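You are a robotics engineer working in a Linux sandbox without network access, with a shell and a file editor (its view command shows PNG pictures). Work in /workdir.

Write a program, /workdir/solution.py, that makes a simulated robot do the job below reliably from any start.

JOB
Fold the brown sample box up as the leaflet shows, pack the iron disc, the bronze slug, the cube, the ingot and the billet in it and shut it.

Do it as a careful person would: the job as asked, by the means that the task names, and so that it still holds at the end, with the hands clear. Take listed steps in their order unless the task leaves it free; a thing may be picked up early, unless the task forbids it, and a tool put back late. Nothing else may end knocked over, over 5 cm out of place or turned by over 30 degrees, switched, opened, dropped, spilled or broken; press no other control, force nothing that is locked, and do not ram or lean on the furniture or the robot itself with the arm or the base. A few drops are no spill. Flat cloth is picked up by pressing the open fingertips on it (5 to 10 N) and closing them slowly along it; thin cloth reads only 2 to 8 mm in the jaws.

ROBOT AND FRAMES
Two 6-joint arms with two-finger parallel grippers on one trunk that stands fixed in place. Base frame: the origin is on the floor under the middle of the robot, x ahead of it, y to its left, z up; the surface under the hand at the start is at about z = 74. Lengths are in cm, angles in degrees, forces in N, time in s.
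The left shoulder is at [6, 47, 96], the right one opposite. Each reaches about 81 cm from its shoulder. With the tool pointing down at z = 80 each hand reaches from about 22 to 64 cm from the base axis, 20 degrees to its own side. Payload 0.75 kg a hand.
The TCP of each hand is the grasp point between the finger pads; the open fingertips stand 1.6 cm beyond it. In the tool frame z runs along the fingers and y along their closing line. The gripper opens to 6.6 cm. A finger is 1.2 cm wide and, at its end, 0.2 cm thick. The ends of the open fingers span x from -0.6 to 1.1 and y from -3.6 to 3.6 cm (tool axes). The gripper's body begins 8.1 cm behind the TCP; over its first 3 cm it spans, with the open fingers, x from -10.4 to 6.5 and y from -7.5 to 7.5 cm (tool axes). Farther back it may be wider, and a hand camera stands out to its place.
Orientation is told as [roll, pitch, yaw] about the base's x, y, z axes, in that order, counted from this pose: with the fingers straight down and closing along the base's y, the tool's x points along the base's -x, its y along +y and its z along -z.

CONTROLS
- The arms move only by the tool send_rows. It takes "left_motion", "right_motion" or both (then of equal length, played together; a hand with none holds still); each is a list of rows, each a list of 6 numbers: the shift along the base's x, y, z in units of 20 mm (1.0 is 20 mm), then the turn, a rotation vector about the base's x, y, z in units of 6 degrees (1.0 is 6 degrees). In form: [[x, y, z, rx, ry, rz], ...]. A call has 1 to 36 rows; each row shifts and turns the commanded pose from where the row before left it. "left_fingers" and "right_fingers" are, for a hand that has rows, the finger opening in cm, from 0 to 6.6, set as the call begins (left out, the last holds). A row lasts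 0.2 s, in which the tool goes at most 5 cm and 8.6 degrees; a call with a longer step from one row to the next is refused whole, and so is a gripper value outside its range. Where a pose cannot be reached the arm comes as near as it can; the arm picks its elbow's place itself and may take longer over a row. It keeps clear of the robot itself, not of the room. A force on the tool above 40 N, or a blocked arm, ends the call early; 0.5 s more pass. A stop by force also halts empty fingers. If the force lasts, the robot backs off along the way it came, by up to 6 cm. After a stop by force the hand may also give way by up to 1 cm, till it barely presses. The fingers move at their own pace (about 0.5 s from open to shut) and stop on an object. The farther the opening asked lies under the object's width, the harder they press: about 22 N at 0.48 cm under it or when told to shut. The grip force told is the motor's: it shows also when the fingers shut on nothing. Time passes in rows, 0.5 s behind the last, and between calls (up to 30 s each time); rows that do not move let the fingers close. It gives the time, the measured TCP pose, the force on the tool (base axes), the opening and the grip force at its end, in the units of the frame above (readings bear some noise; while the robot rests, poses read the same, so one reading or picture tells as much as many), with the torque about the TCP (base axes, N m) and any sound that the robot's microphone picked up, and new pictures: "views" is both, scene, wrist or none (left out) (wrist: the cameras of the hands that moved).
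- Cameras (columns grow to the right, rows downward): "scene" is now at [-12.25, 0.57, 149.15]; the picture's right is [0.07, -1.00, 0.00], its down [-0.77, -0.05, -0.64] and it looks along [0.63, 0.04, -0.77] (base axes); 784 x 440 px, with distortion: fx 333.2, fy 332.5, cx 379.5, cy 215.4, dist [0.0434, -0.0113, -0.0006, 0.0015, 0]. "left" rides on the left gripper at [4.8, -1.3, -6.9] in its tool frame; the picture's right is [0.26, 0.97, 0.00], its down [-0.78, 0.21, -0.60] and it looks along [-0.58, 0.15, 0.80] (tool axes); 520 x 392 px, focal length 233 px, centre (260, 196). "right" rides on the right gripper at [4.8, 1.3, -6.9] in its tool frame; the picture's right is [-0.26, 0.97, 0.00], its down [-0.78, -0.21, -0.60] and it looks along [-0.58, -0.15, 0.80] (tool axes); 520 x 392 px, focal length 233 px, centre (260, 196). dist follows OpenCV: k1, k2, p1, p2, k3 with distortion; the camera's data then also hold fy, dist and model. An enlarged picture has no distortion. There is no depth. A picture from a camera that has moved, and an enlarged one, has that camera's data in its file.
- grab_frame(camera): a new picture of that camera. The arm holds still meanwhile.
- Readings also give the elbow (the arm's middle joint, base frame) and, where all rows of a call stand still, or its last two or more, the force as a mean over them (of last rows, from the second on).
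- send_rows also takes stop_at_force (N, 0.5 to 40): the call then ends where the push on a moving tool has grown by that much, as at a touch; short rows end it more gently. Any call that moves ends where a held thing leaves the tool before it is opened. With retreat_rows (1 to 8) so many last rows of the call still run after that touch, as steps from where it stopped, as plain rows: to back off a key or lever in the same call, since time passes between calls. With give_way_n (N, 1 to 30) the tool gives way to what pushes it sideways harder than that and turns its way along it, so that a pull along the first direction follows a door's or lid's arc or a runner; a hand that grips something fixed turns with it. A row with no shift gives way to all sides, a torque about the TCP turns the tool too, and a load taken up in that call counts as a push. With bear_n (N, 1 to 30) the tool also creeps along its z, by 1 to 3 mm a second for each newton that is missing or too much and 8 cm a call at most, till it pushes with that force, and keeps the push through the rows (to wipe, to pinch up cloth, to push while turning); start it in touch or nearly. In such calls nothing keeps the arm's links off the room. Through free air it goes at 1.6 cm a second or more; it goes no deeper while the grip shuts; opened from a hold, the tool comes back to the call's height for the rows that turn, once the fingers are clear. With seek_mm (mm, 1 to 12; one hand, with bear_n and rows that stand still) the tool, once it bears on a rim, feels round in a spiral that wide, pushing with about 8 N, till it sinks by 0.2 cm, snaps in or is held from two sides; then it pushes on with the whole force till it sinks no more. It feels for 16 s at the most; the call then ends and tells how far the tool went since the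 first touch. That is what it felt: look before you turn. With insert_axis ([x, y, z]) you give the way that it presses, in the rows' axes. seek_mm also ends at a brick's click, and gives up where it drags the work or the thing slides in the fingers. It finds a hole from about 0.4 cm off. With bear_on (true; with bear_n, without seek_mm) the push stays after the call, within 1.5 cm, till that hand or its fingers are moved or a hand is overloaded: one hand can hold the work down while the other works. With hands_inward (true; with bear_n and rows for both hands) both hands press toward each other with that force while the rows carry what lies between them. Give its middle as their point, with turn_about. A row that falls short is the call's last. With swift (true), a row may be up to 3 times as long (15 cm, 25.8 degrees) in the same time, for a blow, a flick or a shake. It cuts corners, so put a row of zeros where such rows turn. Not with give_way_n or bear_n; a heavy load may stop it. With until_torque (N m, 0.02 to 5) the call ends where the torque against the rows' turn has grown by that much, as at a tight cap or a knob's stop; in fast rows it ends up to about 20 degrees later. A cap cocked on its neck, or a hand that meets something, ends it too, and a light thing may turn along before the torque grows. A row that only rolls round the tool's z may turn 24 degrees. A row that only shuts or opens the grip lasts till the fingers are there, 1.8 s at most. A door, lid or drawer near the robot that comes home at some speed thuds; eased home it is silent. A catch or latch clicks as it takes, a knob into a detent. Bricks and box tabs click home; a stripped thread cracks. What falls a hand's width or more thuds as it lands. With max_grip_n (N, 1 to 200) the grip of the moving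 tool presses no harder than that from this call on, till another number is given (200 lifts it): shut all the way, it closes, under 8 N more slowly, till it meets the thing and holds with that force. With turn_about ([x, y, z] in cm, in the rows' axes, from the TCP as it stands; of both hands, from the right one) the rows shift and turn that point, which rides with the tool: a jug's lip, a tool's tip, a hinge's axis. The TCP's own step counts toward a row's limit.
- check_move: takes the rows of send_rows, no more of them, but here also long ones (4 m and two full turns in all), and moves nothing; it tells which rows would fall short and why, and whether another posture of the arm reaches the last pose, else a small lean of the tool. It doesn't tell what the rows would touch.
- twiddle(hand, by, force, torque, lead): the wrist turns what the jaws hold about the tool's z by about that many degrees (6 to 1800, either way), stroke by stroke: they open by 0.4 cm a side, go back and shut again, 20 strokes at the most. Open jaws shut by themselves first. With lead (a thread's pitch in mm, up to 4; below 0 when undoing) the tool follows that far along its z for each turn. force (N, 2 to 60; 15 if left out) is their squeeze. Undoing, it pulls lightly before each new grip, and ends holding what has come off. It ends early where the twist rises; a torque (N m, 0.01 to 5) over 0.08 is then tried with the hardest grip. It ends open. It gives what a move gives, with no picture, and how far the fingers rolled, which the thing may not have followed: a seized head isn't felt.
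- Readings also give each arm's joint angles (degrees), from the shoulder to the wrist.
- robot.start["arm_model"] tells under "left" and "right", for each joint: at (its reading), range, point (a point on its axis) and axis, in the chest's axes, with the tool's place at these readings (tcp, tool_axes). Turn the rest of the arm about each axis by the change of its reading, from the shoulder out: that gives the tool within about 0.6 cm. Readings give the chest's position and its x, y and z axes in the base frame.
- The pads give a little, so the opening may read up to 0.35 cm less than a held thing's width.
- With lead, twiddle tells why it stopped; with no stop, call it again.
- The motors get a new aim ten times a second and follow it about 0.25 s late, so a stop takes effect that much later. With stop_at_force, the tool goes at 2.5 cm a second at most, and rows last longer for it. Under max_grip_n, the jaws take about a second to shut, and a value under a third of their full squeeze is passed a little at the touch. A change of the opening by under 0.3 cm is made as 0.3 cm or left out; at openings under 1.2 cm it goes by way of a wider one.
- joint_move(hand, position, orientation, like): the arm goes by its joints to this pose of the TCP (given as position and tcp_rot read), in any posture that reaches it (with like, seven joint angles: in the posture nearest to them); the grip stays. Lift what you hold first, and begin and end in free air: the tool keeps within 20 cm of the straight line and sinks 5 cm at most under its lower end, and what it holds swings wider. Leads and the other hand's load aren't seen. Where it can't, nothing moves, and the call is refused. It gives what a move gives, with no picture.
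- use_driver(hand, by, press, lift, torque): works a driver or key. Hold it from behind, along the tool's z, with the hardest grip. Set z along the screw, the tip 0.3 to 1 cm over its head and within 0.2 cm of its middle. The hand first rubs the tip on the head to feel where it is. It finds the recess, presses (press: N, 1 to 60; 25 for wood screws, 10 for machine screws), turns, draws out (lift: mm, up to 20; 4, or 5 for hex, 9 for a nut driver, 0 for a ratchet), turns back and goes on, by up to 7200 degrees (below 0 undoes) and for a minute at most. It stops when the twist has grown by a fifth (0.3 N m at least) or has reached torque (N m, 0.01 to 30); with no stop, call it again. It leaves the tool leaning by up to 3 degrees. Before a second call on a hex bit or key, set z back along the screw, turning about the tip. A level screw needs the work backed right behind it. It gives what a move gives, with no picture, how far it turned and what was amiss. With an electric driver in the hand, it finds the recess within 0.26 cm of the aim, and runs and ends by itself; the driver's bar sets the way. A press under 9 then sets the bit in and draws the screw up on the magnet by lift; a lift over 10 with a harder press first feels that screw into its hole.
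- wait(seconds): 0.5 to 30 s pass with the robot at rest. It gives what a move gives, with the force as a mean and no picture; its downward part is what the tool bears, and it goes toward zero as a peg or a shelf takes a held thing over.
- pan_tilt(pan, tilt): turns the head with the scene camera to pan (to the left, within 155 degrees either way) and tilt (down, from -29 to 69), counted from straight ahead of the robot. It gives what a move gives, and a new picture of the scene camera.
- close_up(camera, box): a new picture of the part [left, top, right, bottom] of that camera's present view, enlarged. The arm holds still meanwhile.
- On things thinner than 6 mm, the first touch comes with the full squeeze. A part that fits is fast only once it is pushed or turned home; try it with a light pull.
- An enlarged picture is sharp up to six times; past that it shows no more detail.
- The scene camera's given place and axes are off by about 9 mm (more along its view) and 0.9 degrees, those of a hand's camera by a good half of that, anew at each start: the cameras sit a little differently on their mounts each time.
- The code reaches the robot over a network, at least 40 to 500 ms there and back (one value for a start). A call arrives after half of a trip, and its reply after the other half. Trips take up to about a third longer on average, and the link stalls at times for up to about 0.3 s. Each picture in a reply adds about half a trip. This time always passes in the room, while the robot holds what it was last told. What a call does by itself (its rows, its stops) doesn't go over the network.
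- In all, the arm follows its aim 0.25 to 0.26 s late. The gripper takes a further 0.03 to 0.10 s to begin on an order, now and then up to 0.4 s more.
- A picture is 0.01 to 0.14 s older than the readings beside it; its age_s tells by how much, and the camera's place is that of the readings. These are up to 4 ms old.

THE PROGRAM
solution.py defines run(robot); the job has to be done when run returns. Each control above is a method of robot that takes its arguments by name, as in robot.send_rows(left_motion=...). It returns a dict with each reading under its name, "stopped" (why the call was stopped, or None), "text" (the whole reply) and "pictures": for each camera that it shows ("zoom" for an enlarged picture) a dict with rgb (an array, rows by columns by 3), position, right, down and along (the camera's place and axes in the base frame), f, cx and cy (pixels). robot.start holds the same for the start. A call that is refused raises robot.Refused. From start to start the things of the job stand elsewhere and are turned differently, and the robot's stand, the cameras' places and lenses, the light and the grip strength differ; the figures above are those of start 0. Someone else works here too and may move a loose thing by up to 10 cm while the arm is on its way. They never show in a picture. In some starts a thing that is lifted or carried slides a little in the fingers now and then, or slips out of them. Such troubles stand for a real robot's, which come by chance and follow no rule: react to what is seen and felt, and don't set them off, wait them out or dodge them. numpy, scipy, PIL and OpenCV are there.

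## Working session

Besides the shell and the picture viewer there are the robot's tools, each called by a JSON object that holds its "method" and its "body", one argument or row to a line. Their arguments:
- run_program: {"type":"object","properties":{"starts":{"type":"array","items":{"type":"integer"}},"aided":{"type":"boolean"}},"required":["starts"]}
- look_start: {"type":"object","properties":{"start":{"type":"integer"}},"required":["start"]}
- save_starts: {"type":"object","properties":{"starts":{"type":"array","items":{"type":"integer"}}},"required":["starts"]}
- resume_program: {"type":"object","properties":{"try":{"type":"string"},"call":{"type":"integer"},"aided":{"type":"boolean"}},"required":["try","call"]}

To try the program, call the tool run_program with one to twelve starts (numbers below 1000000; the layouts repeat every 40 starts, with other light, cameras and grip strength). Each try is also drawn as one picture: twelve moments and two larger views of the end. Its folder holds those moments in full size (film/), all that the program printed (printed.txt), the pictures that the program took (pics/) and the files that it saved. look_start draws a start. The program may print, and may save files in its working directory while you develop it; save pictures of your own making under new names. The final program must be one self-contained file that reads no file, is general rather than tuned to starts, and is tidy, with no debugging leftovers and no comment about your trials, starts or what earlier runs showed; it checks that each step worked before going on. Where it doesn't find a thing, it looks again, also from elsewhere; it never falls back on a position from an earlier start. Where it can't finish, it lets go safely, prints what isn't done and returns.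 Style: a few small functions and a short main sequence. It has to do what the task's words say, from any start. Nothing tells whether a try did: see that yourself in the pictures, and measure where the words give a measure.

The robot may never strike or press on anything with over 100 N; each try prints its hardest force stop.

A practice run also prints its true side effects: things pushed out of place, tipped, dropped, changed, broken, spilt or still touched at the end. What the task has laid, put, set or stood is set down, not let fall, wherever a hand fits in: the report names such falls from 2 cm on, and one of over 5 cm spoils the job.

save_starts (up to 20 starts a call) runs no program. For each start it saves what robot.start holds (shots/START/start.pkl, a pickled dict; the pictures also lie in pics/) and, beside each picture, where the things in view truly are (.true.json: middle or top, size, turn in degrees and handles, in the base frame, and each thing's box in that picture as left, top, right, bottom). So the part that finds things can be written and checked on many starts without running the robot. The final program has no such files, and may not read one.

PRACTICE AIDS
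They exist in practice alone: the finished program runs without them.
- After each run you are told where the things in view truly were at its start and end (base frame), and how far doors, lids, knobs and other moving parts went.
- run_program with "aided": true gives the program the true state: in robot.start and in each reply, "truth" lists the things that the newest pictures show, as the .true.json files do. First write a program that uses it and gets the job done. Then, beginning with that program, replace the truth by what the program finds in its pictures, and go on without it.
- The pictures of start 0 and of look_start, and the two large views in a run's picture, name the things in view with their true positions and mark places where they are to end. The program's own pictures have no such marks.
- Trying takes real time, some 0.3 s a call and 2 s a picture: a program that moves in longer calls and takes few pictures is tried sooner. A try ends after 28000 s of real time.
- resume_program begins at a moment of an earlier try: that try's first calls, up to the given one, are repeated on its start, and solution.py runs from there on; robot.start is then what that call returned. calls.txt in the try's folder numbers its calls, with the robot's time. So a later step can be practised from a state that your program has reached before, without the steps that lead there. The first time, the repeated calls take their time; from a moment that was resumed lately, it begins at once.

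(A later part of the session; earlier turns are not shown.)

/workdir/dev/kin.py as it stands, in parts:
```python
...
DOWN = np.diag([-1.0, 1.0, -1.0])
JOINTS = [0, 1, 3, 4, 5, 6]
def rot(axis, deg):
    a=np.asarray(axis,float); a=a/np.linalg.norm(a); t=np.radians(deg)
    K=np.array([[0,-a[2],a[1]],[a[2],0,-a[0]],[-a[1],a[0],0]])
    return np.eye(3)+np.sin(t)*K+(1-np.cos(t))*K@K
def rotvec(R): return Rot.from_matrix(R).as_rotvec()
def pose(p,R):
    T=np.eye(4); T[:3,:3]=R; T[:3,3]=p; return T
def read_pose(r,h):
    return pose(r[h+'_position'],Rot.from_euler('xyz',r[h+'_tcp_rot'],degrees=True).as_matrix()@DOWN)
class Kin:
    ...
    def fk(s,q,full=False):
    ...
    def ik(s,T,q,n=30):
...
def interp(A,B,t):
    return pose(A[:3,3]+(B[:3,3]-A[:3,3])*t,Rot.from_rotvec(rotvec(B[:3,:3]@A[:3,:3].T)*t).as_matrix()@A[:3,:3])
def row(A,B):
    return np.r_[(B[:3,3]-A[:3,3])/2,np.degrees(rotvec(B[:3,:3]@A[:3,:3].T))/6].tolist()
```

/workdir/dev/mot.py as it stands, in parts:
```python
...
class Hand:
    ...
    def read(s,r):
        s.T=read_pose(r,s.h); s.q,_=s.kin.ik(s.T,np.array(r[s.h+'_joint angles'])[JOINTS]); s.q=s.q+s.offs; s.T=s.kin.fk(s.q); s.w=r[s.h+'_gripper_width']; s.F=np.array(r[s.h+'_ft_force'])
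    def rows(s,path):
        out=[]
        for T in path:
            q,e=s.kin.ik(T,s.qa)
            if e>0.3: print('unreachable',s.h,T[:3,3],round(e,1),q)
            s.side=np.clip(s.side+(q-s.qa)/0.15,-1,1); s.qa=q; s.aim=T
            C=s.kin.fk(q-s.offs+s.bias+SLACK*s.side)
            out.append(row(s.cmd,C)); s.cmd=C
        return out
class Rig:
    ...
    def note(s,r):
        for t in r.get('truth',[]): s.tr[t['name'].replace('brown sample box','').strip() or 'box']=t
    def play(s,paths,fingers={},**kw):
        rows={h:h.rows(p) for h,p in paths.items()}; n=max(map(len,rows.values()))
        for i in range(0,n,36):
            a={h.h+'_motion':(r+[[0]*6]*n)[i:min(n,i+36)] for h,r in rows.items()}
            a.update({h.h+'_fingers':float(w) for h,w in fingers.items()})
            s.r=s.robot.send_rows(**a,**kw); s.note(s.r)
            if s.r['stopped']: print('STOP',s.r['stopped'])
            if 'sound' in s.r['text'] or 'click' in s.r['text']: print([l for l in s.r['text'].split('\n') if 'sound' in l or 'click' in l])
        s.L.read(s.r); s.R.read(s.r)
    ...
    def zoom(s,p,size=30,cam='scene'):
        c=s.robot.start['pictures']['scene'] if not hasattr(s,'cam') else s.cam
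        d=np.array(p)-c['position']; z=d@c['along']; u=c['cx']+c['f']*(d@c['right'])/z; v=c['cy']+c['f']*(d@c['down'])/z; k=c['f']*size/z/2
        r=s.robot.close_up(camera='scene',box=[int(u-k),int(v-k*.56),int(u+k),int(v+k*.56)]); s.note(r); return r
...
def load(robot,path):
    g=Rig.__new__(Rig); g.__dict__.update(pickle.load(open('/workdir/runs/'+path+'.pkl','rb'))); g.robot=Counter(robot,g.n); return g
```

```bash
cd /workdir
cat > dev/arm.py <<'E'
import pickle
from kin import *
np.set_printoptions(precision=2,suppress=True,linewidth=170)
X,Y,Z=np.eye(3); TIP=np.array([.35,0,1.7])
def unit(v): v=np.asarray(v,float); return v/np.linalg.norm(v)
def shift(T,d): return pose(T[:3,3]+d,T[:3,:3])
def turn(T,point,axis,deg):
    R=rot(axis,deg); return pose(point+R@(T[:3,3]-point),R@T[:3,:3])
def gap(A,B): return np.linalg.norm(A[:3,3]-B[:3,3]),np.degrees(np.linalg.norm(rotvec(A[:3,:3]@B[:3,:3].T)))
def line(A,B,step=2.5):
    d,a=gap(A,B); n=max(1,int(np.ceil(max(d/step,a/min(6,5*step)))))
    return [interp(A,B,(i+1)/n) for i in range(n)]
def axes(z,y):
    z=unit(z); y=unit(y-z*(np.dot(y,z))); return np.column_stack([np.cross(y,z),y,z])
def tip(p,R,y=0): return pose(np.asarray(p,float)-R@(TIP+[0,y,0]),R)
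class Arm:
    def __init__(s,r,h):
        s.h=h; s.offs=np.zeros(6); s.kin=Kin(r,h); s.q=s.kin.q0.copy(); s.read(r); s.cmd=s.T.copy(); s.side=np.zeros(6); s.aim=s.T.copy(); s.qa=s.q.copy(); s.trim=np.zeros(6)
    def read(s,r):
        q,_=s.kin.ik(read_pose(r,s.h),np.array(r[s.h+'_joint angles'])[JOINTS]); s.q=q+s.offs; s.T=s.kin.fk(s.q); s.w=r[s.h+'_gripper_width']; s.F=np.array(r[s.h+'_ft_force']); s.grip=r[s.h+'_finger_force']
    def order(s,q):
        T,J,P=s.kin.fk(q,True); d=np.linalg.norm((P[4]-P[0])[:2])
        s.side=np.clip(s.side+(q-s.qa)/0.15,-1,1); s.qa=q; s.aim=T
        sag=np.array([0,.2+.0235*d,.37,0,-.1,0])-np.r_[0,0,0,.02*J[2,3],0,0]
        band=np.array([.18,.55+.0135*d,.5,.22,.33,.2])
        return q-s.offs-sag+band*s.side+s.trim
    def rows(s,path):
        out=[]
        for T in path:
            q,e=s.kin.ik(T,s.qa)
            if e>0.3: print('unreachable',s.h,T[:3,3],round(e,1),q)
            C=s.kin.fk(s.order(q)); n=int(max(gap(s.cmd,C)[0]/4.8,gap(s.cmd,C)[1]/8.4))+1
            out+=[(np.array(row(s.cmd,C))/n).tolist()]*n; s.cmd=C
        return out
    def solve(s,path):
        best=(-1e9,None)
        for r4,r5,r6 in ((0,60,-120),(0,60,0),(0,60,120),(0,-40,-90),(0,-40,90)):
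            d=path[0][:3,3]-s.kin.pt[0]; q=np.r_[s.kin.q0[0]+np.degrees(np.arctan2(d[1],d[0])-np.arctan2(*(s.kin.T0[:3,3]-s.kin.pt[0])[1::-1]))*s.kin.ax[0,2],20,100,r4,r5,r6]
            Q=[];m=25
            for T in path:
                q,e=s.kin.ik(T,q,40); Q.append(q)
                m=min(m,(q-s.kin.lim[:,0]).min(),(s.kin.lim[:,1]-q).min(),abs(q[4])-10,q[2]-30,25-e*200)
                if m<best[0]-1: break
            sc=m-np.abs(Q[0]-s.qa).max()/100
            if sc>best[0]: best=(sc,Q[0])
        return best
class Rig:
    def __init__(s,robot):
        s.robot=robot; s.r=robot.start; s.L=Arm(s.r,'left'); s.R=Arm(s.r,'right'); s.tr={}; s.note(s.r); s.cam=s.r['pictures']['scene']
    def note(s,r):
        for t in r.get('truth',[]): s.tr[t['name'].replace('brown sample box','').strip() or 'box']=t
    def took(s,r):
        s.r=r; s.note(r); s.L.read(r); s.R.read(r)
        if r['stopped']: print('STOP',r['stopped'])
        for l in r['text'].split('\n'):
            if 'sound' in l or 'click' in l or 'heard' in l: print(l)
    def play(s,paths,fingers={},**kw):
        rows={h:h.rows(p) for h,p in paths.items()}; n=max(map(len,rows.values()))
        for i in range(0,n,36):
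            a={h.h+'_motion':(r+[[0]*6]*n)[i:min(n,i+36)] for h,r in rows.items()}
            a.update({h.h+'_fingers':float(w) for h,w in fingers.items()})
            s.took(s.robot.send_rows(**a,**kw))
    def go(s,h,T,w=None,step=2.5,**kw):
        s.play({h:line(h.aim,T,step)},{} if w is None else {h:w},**kw)
    def jump(s,h,q):
        qc=h.order(q); T=h.kin.fk(qc); h.cmd=T
        s.took(s.robot.joint_move(hand=h.h,position=T[:3,3].tolist(),orientation=Rot.from_matrix(T[:3,:3]@DOWN).as_euler('xyz',degrees=True).tolist(),like=np.insert(qc,2,0).tolist()))
    def pick(s,h,make,options):
        """make(option)->list of poses; goes to the first pose of the best"""
        c=[(h.solve(make(o)),i) for i,o in enumerate(options)]; (sc,q),i=max(c,key=lambda a:a[0][0]-a[1]*.3)
        print('pick',options[i],round(sc),q.round()); s.jump(h,q); return options[i]
    def boxT(s):
        b=s.tr['box']
        return pose([b['centre'][0],b['centre'][1],74],rot(Z,b['yaw']))
    def zoom(s,p,size=30):
        c=s.cam; d=np.array(p)-c['position']; z=d@c['along']; u=c['cx']+c['f']*(d@c['right'])/z; v=c['cy']+c['f']*(d@c['down'])/z; k=c['f']*size/z/2
        r=s.robot.close_up(camera='scene',box=[int(u-k),int(v-k*.56),int(u+k),int(v+k*.56)]); s.note(r); return r
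    def ang(s,*names): return ' '.join(f"{n}={s.tr[n]['now']}" for n in names if n in s.tr)
    def log(s,tag,h,*names):
        print(f"{tag} #{s.robot.n} e",h.T[:3,3]-h.aim[:3,3],'F',h.F.round(),'w',h.w,h.grip,'box',s.tr['box']['centre'],s.tr['box']['yaw'],s.ang(*names))
class Counter:
    def __init__(s,robot,n=0): s.__dict__.update(robot=robot,n=n,start=robot.start,Refused=robot.Refused)
    def __getattr__(s,k):
        f=getattr(s.robot,k)
        def call(**a):
            r=f(**a); s.n+=1; return r
        return call
def save(g,name):
    d={k:v for k,v in g.__dict__.items() if k!='robot'}; d['n']=g.robot.n
    pickle.dump(d,open(name+'.pkl','wb')); print('SAVED',name,'at call',g.robot.n)
def load(robot,path):
    g=Rig.__new__(Rig); g.__dict__.update(pickle.load(open('/workdir/runs/'+path+'.pkl','rb'))); g.robot=Counter(robot,g.n); return g
def rig0(robot):
    g=Rig(Counter(robot)); g.R.offs=np.array([-1.57,-0.21,0.09,3.92,0.42,-1.82]); g.L.offs=np.array([0.3,0.44,-0.54,-1.2,0.57,1.51])
    for h in (g.L,g.R): h.read(g.r); h.qa=h.q.copy(); h.aim=h.T.copy()
    return g
E
cat > solution.py <<'E'
import sys; sys.path.insert(0,'/workdir/dev')
from arm import *
def run(robot):
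    g=rig0(robot); R=g.R; L=g.L
    W=lambda *p:(B@np.r_[p,1])[:3]
    B=g.boxT(); N=('lid flap','lid')
    def look(t): g.zoom(W(0,28,1),20);g.log(t,R,*N)
    def P(o,z,roll,w,inset=.5):
        out=B[:3,1]; Rm=rot(np.cross(out,Z),roll)@axes(-Z,o*out)
        return tip(W(0,27.9-inset,z),Rm,-o*w/2)
    o=g.pick(R,lambda o:[P(o,6,0,5),P(o,0,0,5),P(o,0,45,5)],[1,-1])
    g.go(R,P(o,2,0,4.6),w=4.6);look('over')
    g.go(R,P(o,.27,-3,4.6),step=.5);look('touch')
    g.go(R,P(o,-.5,-3,4.6),step=.3);look('press')
    g.go(R,P(o,-.5,-3,4.1),w=0,max_grip_n=6,step=.05);look('close')
    for a in (3,10,20,35,50):
        g.go(R,P(o,-.5,a,4.1),step=.8);look(f'roll {a}')
    g.go(R,R.aim,w=5.5,max_grip_n=200);look('open')
    g.go(R,P(o,6,40,5));look('free');save(g,'a')
E
```

```text
(no output)
```

{"method": "run_program", "body": {
  "starts": [0],
  "aided": true
}}

```text
start 0: the program ran to its end; ended at 25 s after 23 calls; force stops 0; side effects: none; picture: runs/020_start0/film.png
truly, at the start (base frame, cm): brown sample box middle [40.3, -19.9, 74.1], turned -179.0 degrees; iron disc middle [47.8, 10.4, 75.9], turned -101.0 degrees; brown sample box inside top [40.3, -20.1, 74.3], turned -179.0 degrees; bronze slug middle [43.4, 18.3, 75.9], turned -94.0 degrees; cube middle [39.4, 10.2, 76.0], turned -87.0 degrees; ingot middle [35.0, 18.1, 75.9], turned -80.0 degrees; billet middle [31.0, 10.0, 75.9], turned -73.0 degrees; round robin board middle [39.2, 14.2, 74.5], turned -89.0 degrees; brown sample box inner wall middle [40.1, -4.4, 74.1], turned to 0.0 degrees (shut 90.0, open 0.0); brown sample box right side middle [28.9, -20.1, 74.1], turned to 0.0 degrees (shut 90.0, open 0.0); brown sample box right front ear middle [28.7, -9.4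, 74.1], turned to -0.0 degrees (shut 90.0, open 0.0); brown sample box wall top middle [40.1, -6.9, 74.1], turned to -0.0 degrees (shut 90.0, open 0.0); brown sample box front wall middle [40.1, -9.5, 74.1], turned to -0.0 degrees (shut 90.0, open 0.0); brown sample box right back ear middle [29.0, -30.5, 74.1], turned to 0.0 degrees (shut 90.0, open 0.0); brown sample box back wall middle [40.4, -30.4, 74.1], turned to -0.0 degrees (shut 90.0, open 0.0); brown sample box left side middle [51.7, -19.8, 74.1], turned to 0.0 degrees (shut 90.0, open 0.0)
truly, at the end (base frame, cm): brown sample box middle [40.4, -19.5, 74.2], turned -179.0 degrees; iron disc middle [47.8, 10.4, 75.9], turned -101.0 degrees; brown sample box inside top [40.4, -19.7, 74.3], turned -179.0 degrees; bronze slug middle [43.4, 18.3, 75.9], turned -94.0 degrees; cube middle [39.4, 10.2, 76.0], turned -87.0 degrees; ingot middle [35.0, 18.1, 75.9], turned -80.0 degrees; billet middle [31.0, 10.0, 75.9], turned -73.0 degrees; brown sample box lid flap middle [41.1, -49.3, 74.2], turned to 0.1 degrees (shut 90.0, open 0.0); brown sample box lid middle [40.9, -39.8, 74.1], turned to 0.1 degrees (shut 90.0, open 0.0); brown sample box left lid wing middle [51.3, -39.9, 74.2], turned to 0.1 degrees (shut 90.0, open 0.0); brown sample box right lid wing middle [30.5, -40.4, 74.2], turned to 0.1 degrees (shut 90.0, open 0.0); brown sample box back wall middle [40.7, -29.9, 74.2], turned to -0.1 degrees (shut 90.0, open 0.0); brown sample box left back ear middle [52.0, -29.6, 74.2], turned to 0.1 degrees (shut 90.0, open 0.0); brown sample box right back ear middle [29.3, -30.2, 74.2], turned to 0.0 degrees (shut 90.0, open 0.0); round robin board middle [39.2, 14.2, 74.5], turned -89.0 degrees;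 brown sample box left side middle [51.8, -19.2, 74.2], turned to 0.0 degrees (shut 90.0, open 0.0)
truly, parts that move: brown sample box inner wall turns from 90 (shut) to 0 (open) degrees: 0 at the start, 0 to 0 on the way, 0 at the end; brown sample box right side turns from 90 (shut) to 0 (open) degrees: 0 at the start, 0 to 0 on the way, 0 at the end; brown sample box right front ear turns from 90 (shut) to 0 (open) degrees: -0 at the start, -0 to -0 on the way, -0 at the end; brown sample box wall top turns from 90 (shut) to 0 (open) degrees: -0 at the start, -0 to -0 on the way, -0 at the end; brown sample box front wall turns from 90 (shut) to 0 (open) degrees: -0 at the start, -0 to -0 on the way, -0 at the end; brown sample box right back ear turns from 90 (shut) to 0 (open) degrees: 0 at the start, 0 to 0 on the way, 0 at the end; brown sample box back wall turns from 90 (shut) to 0 (open) degrees: -0 at the start, -0.1 to -0 on the way, -0.1 at the end; brown sample box left side turns from 90 (shut) to 0 (open) degrees: 0 at the start, 0 to 0 on the way, 0 at the end
pick -1 24 [ -5.  17. 119.  -0.  45.  -6.]
over #3 e [-0.05 -0.02 -0.03] F [-0. -1.  2.] w 4.6 0.1 box [40.3, -19.9, 74.1] -179.0 lid flap=0.0 lid=0.0
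touch #5 e [-0.26 -0.    0.  ] F [-6.  1.  5.] w 4.6 0.0 box [40.3, -19.9, 74.2] -179.0 lid flap=0.0 lid=0.0
press #7 e [-0.16 -0.04  0.73] F [-18.   0.  27.] w 4.6 0.2 box [40.3, -19.9, 74.1] -179.0 lid flap=0.0 lid=-0.0
close #9 e [ 0.12 -0.18  0.72] F [-8. -2. 23.] w 4.26 5.8 box [40.6, -20.1, 74.2] -179.0 lid flap=0.1 lid=0.0
roll 3 #11 e [ 0.27 -0.15  0.76] F [-1. -0. 10.] w 4.22 5.4 box [40.7, -20.0, 74.2] -179.0 lid flap=7.2 lid=0.0
roll 10 #13 e [0.32 0.05 0.77] F [1. 0. 1.] w 2.77 0.0 box [40.8, -20.1, 74.2] -179.0 lid flap=0.0 lid=0.0
roll 20 #15 e [0.26 0.12 0.16] F [-4.  1.  4.] w 0.0 17.6 box [40.8, -20.5, 74.2] -179.0 lid flap=0.0 lid=-0.0
roll 35 #17 e [0.08 0.02 0.  ] F [-5. -1.  2.] w 0.0 17.4 box [40.8, -20.5, 74.2] -179.0 lid flap=0.0 lid=0.0
roll 50 #19 e [0.13 0.08 0.01] F [-3. -2.  2.] w 0.0 17.6 box [40.8, -20.5, 74.2] -179.0 lid flap=0.0 lid=0.0
open #21 e [ 0.35 -0.76  1.2 ] F [-8. -7. 26.] w 4.9 0.1 box [40.8, -20.4, 74.2] -179.0 lid flap=0.1 lid=-0.0
free #23 e [ 0.02  0.02 -0.09] F [ 4.  2. -2.] w 5.47 0.2 box [40.4, -19.5, 74.2] -179.0 lid flap=0.1 lid=0.1
SAVED a at call 23
```

```bash
cd /workdir && cat > solution.py <<'E'
import sys; sys.path.insert(0,'/workdir/dev')
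from arm import *
def run(robot):
    g=rig0(robot); R=g.R; D=[]
    def rec(t):
        T,J,_=R.kin.fk(R.q-R.offs,True); qc,_=R.kin.ik(R.cmd,R.q-R.offs)
        D.append((t,qc-(R.q-R.offs),-(J[:3].T@R.F/100+J[3:].T@np.array(g.r['right_torque'])),R.F,R.T[:3,3],R.q))
    for p,z in (([57,-40,74],[0,0,-1]),([45,-57,74],[0,-.5,-1])):
        T=tip(p,axes(z,Y)); g.pick(R,lambda o:[shift(T,5*Z),T],[0]); g.go(R,shift(T,Z),w=0);rec('free');g.go(R,shift(T,.3*Z),step=.3);rec('free')
        def raw(d):
            C=shift(R.cmd,d); g.took(g.robot.send_rows(right_motion=[(np.array(row(R.cmd,C))/3).tolist()]*3)); R.cmd=C; rec('c')
        for d in [-.3*Z]*5+[.3*Y]*2+[-.3*Y]*4+[.3*Y]*2+[.3*X]*2+[-.3*X]*4+[.3*X]*2+[.3*Z]*12: raw(d)
        g.go(R,shift(T,8*Z))
    pickle.dump(D,open('D.pkl','wb'))
E
cat > dev/quiet.txt <<'E'
E
```

```text
(no output)
```

{"method": "run_program", "body": {
  "starts": [0],
  "aided": true
}}

```text
start 0: the program ran to its end; ended at 94 s after 74 calls; force stops 1, the hardest at 40 N; side effects: none; picture: runs/021_start0/film.png
truly, at the start (base frame, cm): brown sample box middle [40.3, -19.9, 74.1], turned -179.0 degrees; iron disc middle [47.8, 10.4, 75.9], turned -101.0 degrees; brown sample box inside top [40.3, -20.1, 74.3], turned -179.0 degrees; bronze slug middle [43.4, 18.3, 75.9], turned -94.0 degrees; cube middle [39.4, 10.2, 76.0], turned -87.0 degrees; ingot middle [35.0, 18.1, 75.9], turned -80.0 degrees; billet middle [31.0, 10.0, 75.9], turned -73.0 degrees; round robin board middle [39.2, 14.2, 74.5], turned -89.0 degrees; brown sample box inner wall middle [40.1, -4.4, 74.1], turned to 0.0 degrees (shut 90.0, open 0.0); brown sample box right side middle [28.9, -20.1, 74.1], turned to 0.0 degrees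 (shut 90.0, open 0.0); brown sample box right front ear middle [28.7, -9.4, 74.1], turned to -0.0 degrees (shut 90.0, open 0.0); brown sample box wall top middle [40.1, -6.9, 74.1], turned to -0.0 degrees (shut 90.0, open 0.0); brown sample box front wall middle [40.1, -9.5, 74.1], turned to -0.0 degrees (shut 90.0, open 0.0); brown sample box right back ear middle [29.0, -30.5, 74.1], turned to 0.0 degrees (shut 90.0, open 0.0); brown sample box back wall middle [40.4, -30.4, 74.1], turned to -0.0 degrees (shut 90.0, open 0.0); brown sample box left side middle [51.7, -19.8, 74.1], turned to 0.0 degrees (shut 90.0, open 0.0)
truly, at the end (base frame, cm): brown sample box middle [40.3, -19.9, 74.1], turned -179.0 degrees; iron disc middle [47.8, 10.4, 75.9], turned -101.0 degrees; brown sample box inside top [40.3, -20.1, 74.3], turned -179.0 degrees; bronze slug middle [43.4, 18.3, 75.9], turned -94.0 degrees; cube middle [39.4, 10.2, 76.0], turned -87.0 degrees; ingot middle [35.0, 18.1, 75.9], turned -80.0 degrees; billet middle [31.0, 10.0, 75.9], turned -73.0 degrees; brown sample box lid flap middle [40.7, -49.7, 74.1], turned to 0.0 degrees (shut 90.0, open 0.0); brown sample box left lid wing middle [51.0, -40.4, 74.1], turned to 0.0 degrees (shut 90.0, open 0.0); brown sample box lid middle [40.6, -40.3, 74.1], turned to 0.0 degrees (shut 90.0, open 0.0); brown sample box right lid wing middle [30.1, -40.7, 74.1], turned to 0.0 degrees (shut 90.0, open 0.0); round robin board middle [39.2, 14.2, 74.5], turned -89.0 degrees; brown sample box back wall middle [40.4, -30.4, 74.1], turned to -0.0 degrees (shut 90.0, open 0.0); brown sample box left back ear middle [51.8, -30.2, 74.1], turned to 0.0 degrees (shut 90.0, open 0.0); brown sample box right back ear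 middle [29.0, -30.5, 74.1], turned to 0.0 degrees (shut 90.0, open 0.0); brown sample box inner wall middle [40.1, -4.4, 74.1], turned to 0.0 degrees (shut 90.0, open 0.0)
truly, parts that move: brown sample box inner wall turns from 90 (shut) to 0 (open) degrees: 0 at the start, 0 to 0 on the way, 0 at the end; brown sample box right side turns from 90 (shut) to 0 (open) degrees: 0 at the start, 0 to 0 on the way, 0 at the end; brown sample box right front ear turns from 90 (shut) to 0 (open) degrees: -0 at the start, -0 to -0 on the way, -0 at the end; brown sample box wall top turns from 90 (shut) to 0 (open) degrees: -0 at the start, -0 to -0 on the way, -0 at the end; brown sample box front wall turns from 90 (shut) to 0 (open) degrees: -0 at the start, -0 to -0 on the way, -0 at the end; brown sample box right back ear turns from 90 (shut) to 0 (open) degrees: 0 at the start, 0 to 0 on the way, 0 at the end; brown sample box back wall turns from 90 (shut) to 0 (open) degrees: -0 at the start, -0 to -0 on the way, -0 at the end; brown sample box left side turns from 90 (shut) to 0 (open) degrees: 0 at the start, 0 to 0 on the way, 0 at the end
pick 0 21 [ 8. 43. 73. -0. 64.  8.]
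pick 0 24 [ -0.  27. 110. -36.  49.  25.]
STOP stopped in row 1 (right hand): the force on the tool passed its limit at 40 N (the readings are from after the stop); the commanded pose is now the measured one
```

```bash
cd /workdir && rm dev/quiet.txt; python - <<'E'
import pickle,numpy as np
np.set_printoptions(precision=2,suppress=True,linewidth=170)
D=pickle.load(open(f'runs/021_start0/D.pkl','rb'))
for d in D[:35]: print(d[1],d[2],d[3],d[4])
E
```

```text
[-0.06 -0.12 -0.15 -0.2  -0.08  0.11] [ 0.07  1.11  0.63  0.01 -0.03 -0.02] [0.6 0.  2.2] [ 57.26 -40.13  76.61]
[-0.05 -0.23 -0.28 -0.22 -0.14  0.18] [-0.24  0.55 -0.09 -0.13 -0.37 -0.04] [-1.2  0.4  1.8] [ 57.12 -40.15  75.77]
[-0.05  0.04 -0.28 -0.19 -0.2   0.18] [-0.11  2.73  0.71 -0.05 -0.57 -0.04] [-2.2  0.   6.4] [ 57.19 -40.16  75.71]
[-0.05  0.34 -0.26 -0.2  -0.52  0.2 ] [-0.52  4.07  0.3  -0.19 -1.44 -0.01] [-6.2  0.2 10.7] [ 57.2  -40.16  75.69]
[-0.03  0.65 -0.25 -0.22 -0.85  0.25] [ 0.35  6.39  1.23  0.13 -1.66 -0.03] [-6.6 -1.5 15.6] [ 57.21 -40.17  75.68]
[-0.04  1.03 -0.36 -0.22 -1.01  0.25] [-0.01  8.56  1.68  0.1  -2.16  0.01] [-8.9 -1.2 20.8] [ 57.22 -40.17  75.67]
[-0.04  1.36 -0.39 -0.23 -1.31  0.28] [-0.31  7.47 -1.05 -0.12 -3.82  0.01] [-17.5  -1.8  22. ] [ 57.22 -40.17  75.66]
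[ 0.26  1.42 -0.52 -0.11 -1.24  0.5 ] [ 0.34  8.16 -1.32  0.15 -4.21  0.05] [-19.9  -3.5  24.1] [ 57.23 -40.17  75.65]
[ 0.5   1.47 -0.63  0.12 -1.2   0.61] [ 1.02  8.18 -1.54  0.43 -4.36  0.08] [-20.7  -5.   24.4] [ 57.24 -40.16  75.65]
[ 0.17  1.38 -0.44  0.12 -1.32  0.29] [ 0.75  9.59  0.36  0.31 -3.55 -0.01] [-15.8  -3.6  25.5] [ 57.24 -40.16  75.65]
[-0.11  1.31 -0.29  0.   -1.4   0.08] [-0.54 10.7   1.52 -0.04 -3.1   0.  ] [-13.7  -0.8  26.8] [ 57.24 -40.17  75.65]
[-0.39  1.26 -0.21 -0.12 -1.43 -0.13] [-1.04 10.83  2.07 -0.28 -2.76 -0.03] [-11.9   0.5  26.4] [ 57.22 -40.18  75.64]
[-0.64  1.2  -0.08 -0.35 -1.49 -0.25] [-1.06 10.63  1.83 -0.26 -2.86 -0.05] [-12.4   0.5  26.2] [ 57.23 -40.18  75.65]
[-0.31  1.28 -0.24 -0.35 -1.38  0.07] [-1.12 10.51  1.64 -0.27 -2.96  0.03] [-12.9   0.4  26.2] [ 57.23 -40.18  75.65]
[ 0.01  1.37 -0.41 -0.35 -1.28  0.39] [-0.86  9.87  0.87 -0.27 -3.29 -0.01] [-14.7  -0.3  25.6] [ 57.23 -40.18  75.65]
[-0.03  1.75 -1.21 -0.36 -1.06  0.34] [-0.02  7.51 -2.74 -0.07 -5.   -0.03] [-24.5  -3.3  24.4] [ 57.24 -40.17  75.65]
[-0.1   1.65 -0.99 -0.23 -1.1   0.2 ] [-0.66  8.65 -1.89 -0.26 -4.9  -0.03] [-23.6  -1.9  26.2] [ 57.63 -40.14  75.66]
[-0.06  1.14  0.03 -0.24 -1.51  0.27] [-0.38 11.2   2.7  -0.02 -2.47 -0.  ] [-10.   -0.6  26.3] [ 57.64 -40.13  75.65]
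[-0.01  1.07  0.23 -0.25 -1.02  0.4 ] [-0.3  10.43  3.76  0.01 -1.33  0.01] [-4.4  0.  22.7] [ 57.61 -40.13  75.66]
[ 0.03  1.    0.43 -0.26 -0.54  0.43] [-0.12 11.09  5.5   0.05 -0.18  0.  ] [ 0.9  0.4 21.8] [ 57.58 -40.14  75.68]
[ 0.11  0.85  0.73 -0.3  -0.18  0.61] [-0.1   9.63  5.75  0.06  0.65  0.  ] [ 4.3  0.8 17.4] [ 57.55 -40.16  75.68]
[ 0.05  1.46 -0.49 -0.25  0.53  0.48] [-0.23  7.59  2.73 -0.04 -0.67 -0.01] [-4.1 -0.1 16.1] [ 57.54 -40.16  75.7 ]
[-0.    1.56 -0.73 -0.23  0.05  0.34] [ 0.05  7.05  0.35  0.   -2.4  -0.02] [-11.8  -1.7  18.4] [ 57.56 -40.15  75.68]
[-0.    1.22 -0.7  -0.22  0.36  0.31] [-0.25  6.02  0.98 -0.08 -1.48 -0.04] [-7.7 -0.5 14.6] [ 57.56 -40.15  75.69]
[-0.03  0.75 -0.41 -0.13  0.33  0.23] [-0.44  5.02  0.81 -0.19 -1.2  -0.05] [-6.7  0.  12.1] [ 57.56 -40.15  75.69]
[-0.03  0.37 -0.3  -0.14  0.49  0.23] [ 0.1   3.35  1.    0.04 -0.41  0.01] [-2.7 -0.6  7.3] [ 57.55 -40.15  75.7 ]
[-0.02  0.02 -0.23 -0.14  0.68  0.22] [-0.07  2.43  1.24 -0.02  0.15 -0.01] [-0.2  0.1  4.4] [ 57.53 -40.15  75.71]
[-0.05 -0.34 -0.16 -0.07  0.66  0.15] [-0.44  1.16  0.66 -0.18  0.18 -0.04] [-0.1  0.9  1.9] [ 57.43 -40.15  75.71]
[-0.04 -0.64 -0.23 -0.14  0.52  0.11] [-0.36  2.42  2.05 -0.1   0.75 -0.06] [2.9 1.2 3.2] [ 57.24 -40.16  75.72]
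[-0.02 -0.95 -0.28 -0.11  0.38  0.22] [ 0.24  0.13 -0.35  0.04 -0.23 -0.02] [-1.8 -0.7  0.7] [ 57.06 -40.21  75.72]
[-0.05 -1.33 -0.18 -0.01  0.44  0.14] [0.08 0.45 0.81 0.03 0.54 0.  ] [ 2.   0.1 -0.2] [ 57.02 -40.21  75.71]
[-0.04 -1.6  -0.31 -0.07  0.44  0.08] [-0.39 -0.23  0.33 -0.14  0.44  0.01] [ 1.3  0.9 -1.3] [ 56.85 -40.22  75.72]
[-0.08 -1.9  -0.35  0.02  0.57 -0.02] [-0.38  0.46  1.32 -0.09  0.92 -0.02] [ 3.8  1.3 -0.9] [ 56.77 -40.22  75.73]
[-0.03 -2.17 -0.43 -0.06  0.44  0.08] [-0.46 -0.41  0.63 -0.14  0.72 -0.01] [ 2.8  1.3 -2.2] [ 56.59 -40.26  75.75]
[-0.04 -2.47 -0.41  0.03  0.51  0.12] [-0.32 -0.92  0.38 -0.09  0.73  0.  ] [ 2.8  1.  -3.2] [ 56.54 -40.28  75.79]
```

```bash
cd /workdir
python - <<'E'
s=open('dev/arm.py').read()
s=s.replace("        return q-s.offs-sag+band*s.side+s.trim","""        tau=J[:3].T@s.push/100; load=np.clip(tau/(.15*STIFF),-1,1); s.side=np.clip(s.side*(1-abs(load))+load,-1,1)
        return q-s.offs-sag+band*s.side+s.trim+tau/STIFF""")
s=s.replace("s.trim=np.zeros(6)","s.trim=np.zeros(6); s.push=np.zeros(3)")
s=s.replace("def unit(v)","STIFF=np.array([2.5,6,6,1.2,2.5,.3])\ndef unit(v)")
s=s.replace("""        if r['stopped']: print('STOP',r['stopped'])""","""        if r['stopped']:
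            print('STOP',r['stopped'][:90])
            for h in s.moving: h.cmd=read_pose(r,h.h); h.qa=h.q.copy(); h.aim=h.T.copy()""")
s=s.replace("        rows={h:h.rows(p) for h,p in paths.items()};","        s.moving=list(paths); rows={h:h.rows(p) for h,p in paths.items()};")
s=s.replace("        qc=h.order(q);","        s.moving=[h]; qc=h.order(q);")
s=s.replace("    def jump(s,h,q):","""    def press(s,h,F,n=3,w=None,**kw):
        F0=h.push.copy(); rows=[]
        for i in range(n): h.push=F0+(F-F0)*(i+1)/n; rows+=h.rows([h.aim])
        if w is not None: kw[h.h+'_fingers']=w
        s.moving=[h]; s.took(s.robot.send_rows(**{h.h+'_motion':rows},**kw))
    def jump(s,h,q):""")
open('dev/arm.py','w').write(s)
E
cat > solution.py <<'E'
import sys; sys.path.insert(0,'/workdir/dev')
from arm import *
def run(robot):
    g=rig0(robot); R=g.R; L=g.L
    W=lambda *p:(B@np.r_[p,1])[:3]
    B=g.boxT(); N=('lid flap','lid')
    def look(t): g.zoom(W(0,28,1),14);g.log(t,R,*N)
    def P(o,z,roll,w,inset=.5):
        out=B[:3,1]; Rm=rot(np.cross(out,Z),roll)@axes(-Z,o*out)
        return tip(W(0,27.9-inset,z),Rm,-o*w/2)
    o=g.pick(R,lambda o:[P(o,6,0,5),P(o,0,0,5),P(o,0,45,5)],[1,-1])
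    g.go(R,P(o,2,-2,4.6),w=4.6)
    g.go(R,P(o,.2,-2,4.6),step=.5)
    g.press(R,-15*Z);look('press')
    g.go(R,P(o,.2,-2,4.1),w=0,max_grip_n=6,step=.05);look('close')
    for a in (2,6,12,20,35,50):
        g.go(R,P(o,.2,a,4.1),step=.8);look(f'roll {a}')
    g.press(R,0*Z);g.go(R,R.aim,w=5.5,max_grip_n=200);look('open')
    g.go(R,P(o,6,40,5));look('free');save(g,'a')
E
```

```text
(no output)
```

{"method": "run_program", "body": {
  "starts": [0],
  "aided": true
}}

```text
start 0: the program ran to its end; ended at 26 s after 24 calls; force stops 0; side effects: none; picture: runs/022_start0/film.png
truly, at the start (base frame, cm): brown sample box middle [40.3, -19.9, 74.1], turned -179.0 degrees; iron disc middle [47.8, 10.4, 75.9], turned -101.0 degrees; brown sample box inside top [40.3, -20.1, 74.3], turned -179.0 degrees; bronze slug middle [43.4, 18.3, 75.9], turned -94.0 degrees; cube middle [39.4, 10.2, 76.0], turned -87.0 degrees; ingot middle [35.0, 18.1, 75.9], turned -80.0 degrees; billet middle [31.0, 10.0, 75.9], turned -73.0 degrees; round robin board middle [39.2, 14.2, 74.5], turned -89.0 degrees; brown sample box inner wall middle [40.1, -4.4, 74.1], turned to 0.0 degrees (shut 90.0, open 0.0); brown sample box right side middle [28.9, -20.1, 74.1], turned to 0.0 degrees (shut 90.0, open 0.0); brown sample box right front ear middle [28.7, -9.4, 74.1], turned to -0.0 degrees (shut 90.0, open 0.0); brown sample box wall top middle [40.1, -6.9, 74.1], turned to -0.0 degrees (shut 90.0, open 0.0); brown sample box front wall middle [40.1, -9.5, 74.1], turned to -0.0 degrees (shut 90.0, open 0.0); brown sample box right back ear middle [29.0, -30.5, 74.1], turned to 0.0 degrees (shut 90.0, open 0.0); brown sample box back wall middle [40.4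, -30.4, 74.1], turned to -0.0 degrees (shut 90.0, open 0.0); brown sample box left side middle [51.7, -19.8, 74.1], turned to 0.0 degrees (shut 90.0, open 0.0)
truly, at the end (base frame, cm): brown sample box middle [40.3, -20.1, 74.2], turned -180.0 degrees; iron disc middle [47.8, 10.4, 75.9], turned -101.0 degrees; brown sample box inside top [40.3, -20.3, 74.3], turned -180.0 degrees; bronze slug middle [43.4, 18.3, 75.9], turned -94.0 degrees; cube middle [39.4, 10.2, 76.0], turned -87.0 degrees; ingot middle [35.0, 18.1, 75.9], turned -80.0 degrees; billet middle [31.0, 10.0, 75.9], turned -73.0 degrees; brown sample box lid flap middle [40.6, -49.9, 74.2], turned to 0.1 degrees (shut 90.0, open 0.0); brown sample box lid middle [40.5, -40.4, 74.2], turned to 0.0 degrees (shut 90.0, open 0.0); brown sample box left lid wing middle [50.9, -40.6, 74.2], turned to 0.1 degrees (shut 90.0, open 0.0); brown sample box right lid wing middle [30.1, -40.8, 74.2], turned to 0.1 degrees (shut 90.0, open 0.0); brown sample box back wall middle [40.4, -30.5, 74.2], turned to -0.0 degrees (shut 90.0, open 0.0); brown sample box left back ear middle [51.8, -30.4, 74.2], turned to -0.0 degrees (shut 90.0, open 0.0); brown sample box right back ear middle [29.0, -30.5, 74.2], turned to -0.0 degrees (shut 90.0, open 0.0); round robin board middle [39.2, 14.2, 74.5], turned -89.0 degrees; brown sample box left side middle [51.7, -20.0, 74.2], turned to 0.0 degrees (shut 90.0, open 0.0)
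truly, parts that move: brown sample box inner wall turns from 90 (shut) to 0 (open) degrees: 0 at the start, 0 to 0 on the way, 0 at the end; brown sample box right side turns from 90 (shut) to 0 (open) degrees: 0 at the start, 0 to 0 on the way, 0 at the end; brown sample box right front ear turns from 90 (shut) to 0 (open) degrees: -0 at the start, -0 to -0 on the way, -0 at the end; brown sample box wall top turns from 90 (shut) to 0 (open) degrees: -0 at the start, -0 to -0 on the way, -0 at the end; brown sample box front wall turns from 90 (shut) to 0 (open) degrees: -0 at the start, -0 to -0 on the way, -0 at the end; brown sample box right back ear turns from 90 (shut) to 0 (open) degrees: 0 at the start, 0 to 0 on the way, -0 at the end; brown sample box back wall turns from 90 (shut) to 0 (open) degrees: -0 at the start, -0 to -0 on the way, -0 at the end; brown sample box left side turns from 90 (shut) to 0 (open) degrees: 0 at the start, 0 to 0 on the way, 0 at the end
pick -1 24 [ -5.  17. 119.  -0.  45.  -6.]
press #5 e [-0.07 -0.09  0.04] F [ 2. -0. 18.] w 4.6 0.0 box [40.3, -19.9, 74.2] -179.0 lid flap=0.0 lid=-0.0
close #7 e [-0.05 -0.13  0.04] F [ 1. -3. 22.] w 4.14 5.4 box [40.3, -19.9, 74.2] -179.0 lid flap=0.1 lid=-0.0
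roll 2 #9 e [-0.04 -0.14  0.02] F [ 0. -2. 24.] w 4.14 5.0 box [40.3, -19.9, 74.2] -179.0 lid flap=4.7 lid=-0.0
roll 6 #11 e [-0.01 -0.11  0.08] F [ 1. -3. 22.] w 4.14 5.2 box [40.3, -19.9, 74.2] -179.0 lid flap=9.5 lid=-0.0
roll 12 #13 e [-0.1   0.39 -0.03] F [ 3.  4. 14.] w 2.89 0.4 box [40.3, -20.1, 74.2] -179.0 lid flap=0.0 lid=0.0
roll 20 #15 e [-0.42  0.4  -0.47] F [ 0.  1. 10.] w 0.46 0.0 box [40.1, -21.3, 74.2] -180.0 lid flap=0.0 lid=-0.0
roll 35 #17 e [-1.06  0.03 -0.97] F [-4. -3.  3.] w 0.0 11.4 box [40.0, -21.4, 74.2] 180.0 lid flap=0.0 lid=0.0
roll 50 #19 e [-1.02 -0.01 -1.12] F [-4. -1.  3.] w 0.0 11.2 box [40.0, -21.4, 74.2] 180.0 lid flap=0.0 lid=0.0
open #22 e [-0.37 -0.84  0.56] F [-8. -5. 23.] w 5.02 0.1 box [40.3, -21.1, 74.2] 180.0 lid flap=0.1 lid=0.0
free #24 e [ 0.09  0.07 -0.03] F [ 4.  2. -3.] w 5.55 0.0 box [40.3, -20.1, 74.2] -180.0 lid flap=0.1 lid=0.0
SAVED a at call 24
```

```bash
cd /workdir && cat > solution.py <<'E'
import sys; sys.path.insert(0,'/workdir/dev')
from arm import *
def run(robot):
    g=rig0(robot); R=g.R; L=g.L
    W=lambda *p:(B@np.r_[p,1])[:3]
    B=g.boxT(); N=('lid flap','lid')
    def look(): g.zoom(W(0,28,1),14); return g.tr['lid flap']['now']
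    def P(o,z,roll,w,inset=.3):
        out=B[:3,1]; Rm=rot(np.cross(out,Z),roll)@axes(-Z,o*out)
        return tip(W(0,27.9-inset,z),Rm,-o*w/2)
    o=g.pick(R,lambda o:[P(o,6,0,5),P(o,0,0,5),P(o,0,45,5)],[1,-1])
    for grip,F,r0,da in ((3,15,-4,2),(6,15,-4,2),(6,15,-4,6),(10,20,-4,3),(14,25,-4,3),(20,28,-4,3)):
        B=g.boxT()
        g.go(R,P(o,2,r0,4.4),w=4.4,max_grip_n=200)
        g.go(R,P(o,.2,r0,4.4),step=.5)
        g.press(R,-F*Z)
        g.go(R,P(o,.2,r0,3.95),w=0,max_grip_n=grip,step=.05);A=[];w0=R.w;g0=R.grip;F0=R.F[2]
        for a in np.arange(0,51,da):
            g.go(R,P(o,.2,a,3.95),step=.8);A.append(look())
            if R.w<3.3: break
        print(grip,g0,F0,w0,A,'F',R.F[2])
        g.press(R,0*Z);g.go(R,shift(R.aim,.5*Z));g.go(R,R.aim,w=4.6,max_grip_n=200)
        g.go(R,P(o,5,0,5));print('rest',look())
        if look()>3: break
    save(g,'a')
E
```

```text
(no output)
```

{"method": "run_program", "body": {
  "starts": [0],
  "aided": true
}}

```text
start 0: the program ran to its end; ended at 97 s after 101 calls; force stops 0; side effects: none; picture: runs/023_start0/film.png
truly, at the start (base frame, cm): brown sample box middle [40.3, -19.9, 74.1], turned -179.0 degrees; iron disc middle [47.8, 10.4, 75.9], turned -101.0 degrees; brown sample box inside top [40.3, -20.1, 74.3], turned -179.0 degrees; bronze slug middle [43.4, 18.3, 75.9], turned -94.0 degrees; cube middle [39.4, 10.2, 76.0], turned -87.0 degrees; ingot middle [35.0, 18.1, 75.9], turned -80.0 degrees; billet middle [31.0, 10.0, 75.9], turned -73.0 degrees; round robin board middle [39.2, 14.2, 74.5], turned -89.0 degrees; brown sample box inner wall middle [40.1, -4.4, 74.1], turned to 0.0 degrees (shut 90.0, open 0.0); brown sample box right side middle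 [28.9, -20.1, 74.1], turned to 0.0 degrees (shut 90.0, open 0.0); brown sample box right front ear middle [28.7, -9.4, 74.1], turned to -0.0 degrees (shut 90.0, open 0.0); brown sample box wall top middle [40.1, -6.9, 74.1], turned to -0.0 degrees (shut 90.0, open 0.0); brown sample box front wall middle [40.1, -9.5, 74.1], turned to -0.0 degrees (shut 90.0, open 0.0); brown sample box right back ear middle [29.0, -30.5, 74.1], turned to 0.0 degrees (shut 90.0, open 0.0); brown sample box back wall middle [40.4, -30.4, 74.1], turned to -0.0 degrees (shut 90.0, open 0.0); brown sample box left side middle [51.7, -19.8, 74.1], turned to 0.0 degrees (shut 90.0, open 0.0)
truly, at the end (base frame, cm): brown sample box middle [40.1, -23.3, 74.2], turned 179.0 degrees; iron disc middle [47.8, 10.4, 75.9], turned -101.0 degrees; brown sample box inside top [40.1, -23.5, 74.3], turned 179.0 degrees; bronze slug middle [43.4, 18.3, 75.9], turned -94.0 degrees; cube middle [39.4, 10.2, 76.0], turned -87.0 degrees; ingot middle [35.0, 18.1, 75.9], turned -80.0 degrees; billet middle [31.0, 10.0, 75.9], turned -73.0 degrees; brown sample box lid flap middle [39.4, -53.1, 74.3], turned to 3.5 degrees (shut 90.0, open 0.0); brown sample box lid middle [39.7, -43.7, 74.2], turned to -0.1 degrees (shut 90.0, open 0.0); brown sample box left lid wing middle [50.1, -44.2, 74.2], turned to 0.1 degrees (shut 90.0, open 0.0); brown sample box right lid wing middle [29.2, -43.7, 74.2], turned to 0.1 degrees (shut 90.0, open 0.0); brown sample box back wall middle [39.9, -33.8, 74.2], turned to 0.1 degrees (shut 90.0, open 0.0); brown sample box left back ear middle [51.3, -34.0, 74.2], turned to 0.0 degrees (shut 90.0, open 0.0); brown sample box right back ear middle [28.5, -33.4, 74.2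], turned to 0.0 degrees (shut 90.0, open 0.0); round robin board middle [39.2, 14.2, 74.5], turned -89.0 degrees; brown sample box left side middle [51.5, -23.6, 74.2], turned to 0.0 degrees (shut 90.0, open 0.0)
truly, parts that move: brown sample box inner wall turns from 90 (shut) to 0 (open) degrees: 0 at the start, 0 to 0 on the way, 0 at the end; brown sample box right side turns from 90 (shut) to 0 (open) degrees: 0 at the start, 0 to 0 on the way, 0 at the end; brown sample box right front ear turns from 90 (shut) to 0 (open) degrees: -0 at the start, -0 to -0 on the way, -0 at the end; brown sample box wall top turns from 90 (shut) to 0 (open) degrees: -0 at the start, -0 to -0 on the way, -0 at the end; brown sample box front wall turns from 90 (shut) to 0 (open) degrees: -0 at the start, -0 to -0 on the way, -0 at the end; brown sample box right back ear turns from 90 (shut) to 0 (open) degrees: 0 at the start, 0 to 0 on the way, 0 at the end; brown sample box back wall turns from 90 (shut) to 0 (open) degrees: -0 at the start, -0 to 0.1 on the way, 0.1 at the end; brown sample box left side turns from 90 (shut) to 0 (open) degrees: 0 at the start, 0 to 0 on the way, 0 at the end
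pick -1 24 [ -5.  17. 119.  -0.  45.  -6.]
STOP stopped in row 1 (right hand): the held thing left the tool; the commanded pose is now the
3 2.4 18.3 3.91 [1.5, 0.9, 0.5] F 9.6
rest 0.0
6 5.7 17.1 3.34 [3.6, 5.9, 7.5, 9.1, 10.6, 0.0] F 6.7
rest 0.0
6 5.9 13.9 3.5 [3.7, 9.2, 0.0] F 2.7
rest 0.0
10 10.9 17.0 3.38 [3.8, 6.7, 9.3, 12.1, 0.0] F 8.5
rest 0.0
14 13.1 20.9 3.38 [4.1, 7.0, 9.9, 12.9, 15.2, 17.8, 20.4, 2.7] F 11.8
rest 3.5
SAVED a at call 101
```

```bash
cd /workdir
cat > solution.py <<'E'
import sys; sys.path.insert(0,'/workdir/dev')
from arm import *
def run(robot):
    g=load(robot,'023_start0/a'); R=g.R; L=g.L; o=-1
    W=lambda *p:(B@np.r_[p,1])[:3]
    def look(): g.zoom(W(0,28,1),14); return g.tr['lid flap']['now']
    def P(o,z,roll,w,inset=.3):
        out=B[:3,1]; Rm=rot(np.cross(out,Z),roll)@axes(-Z,o*out)
        return tip(W(0,27.9-inset,z),Rm,-o*w/2)
    for k in range(5):
        B=g.boxT(); a0=look(); w=3.6*np.cos(np.radians(a0))+.3+.27*np.sin(np.radians(a0))
        g.go(R,P(o,5,-3,5),w=5,max_grip_n=200);g.go(R,P(o,2,-3,w+.6),w=w+.6)
        g.go(R,P(o,.2,-3,w+.6),step=.5)
        g.press(R,-20*Z)
        g.go(R,P(o,.2,-3,w),w=0,max_grip_n=12,step=.05);A=[look()];Tq=[];Ws=[R.w];w=R.w
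        for a in np.arange(5,46,8):
            g.go(R,P(o,.2,a,R.w),step=.8);A.append(look());Tq.append(g.r['right_torque'][0]);Ws.append(R.w)
            if A[-1]<A[-2]-3: break
        print(a0,A,'w',Ws,'tq',Tq,'F',R.F[2])
        g.go(R,P(o,.2,20,R.w),step=.8);print(' back',look())
        g.press(R,0*Z);g.go(R,shift(R.aim,.3*Z));g.go(R,P(o,.6,10,4.6),w=4.6,max_grip_n=200,step=.2)
        g.go(R,P(o,5,0,5));print(' rest',look(),g.robot.n)
    save(g,'a')
E
```

```text
(no output)
```

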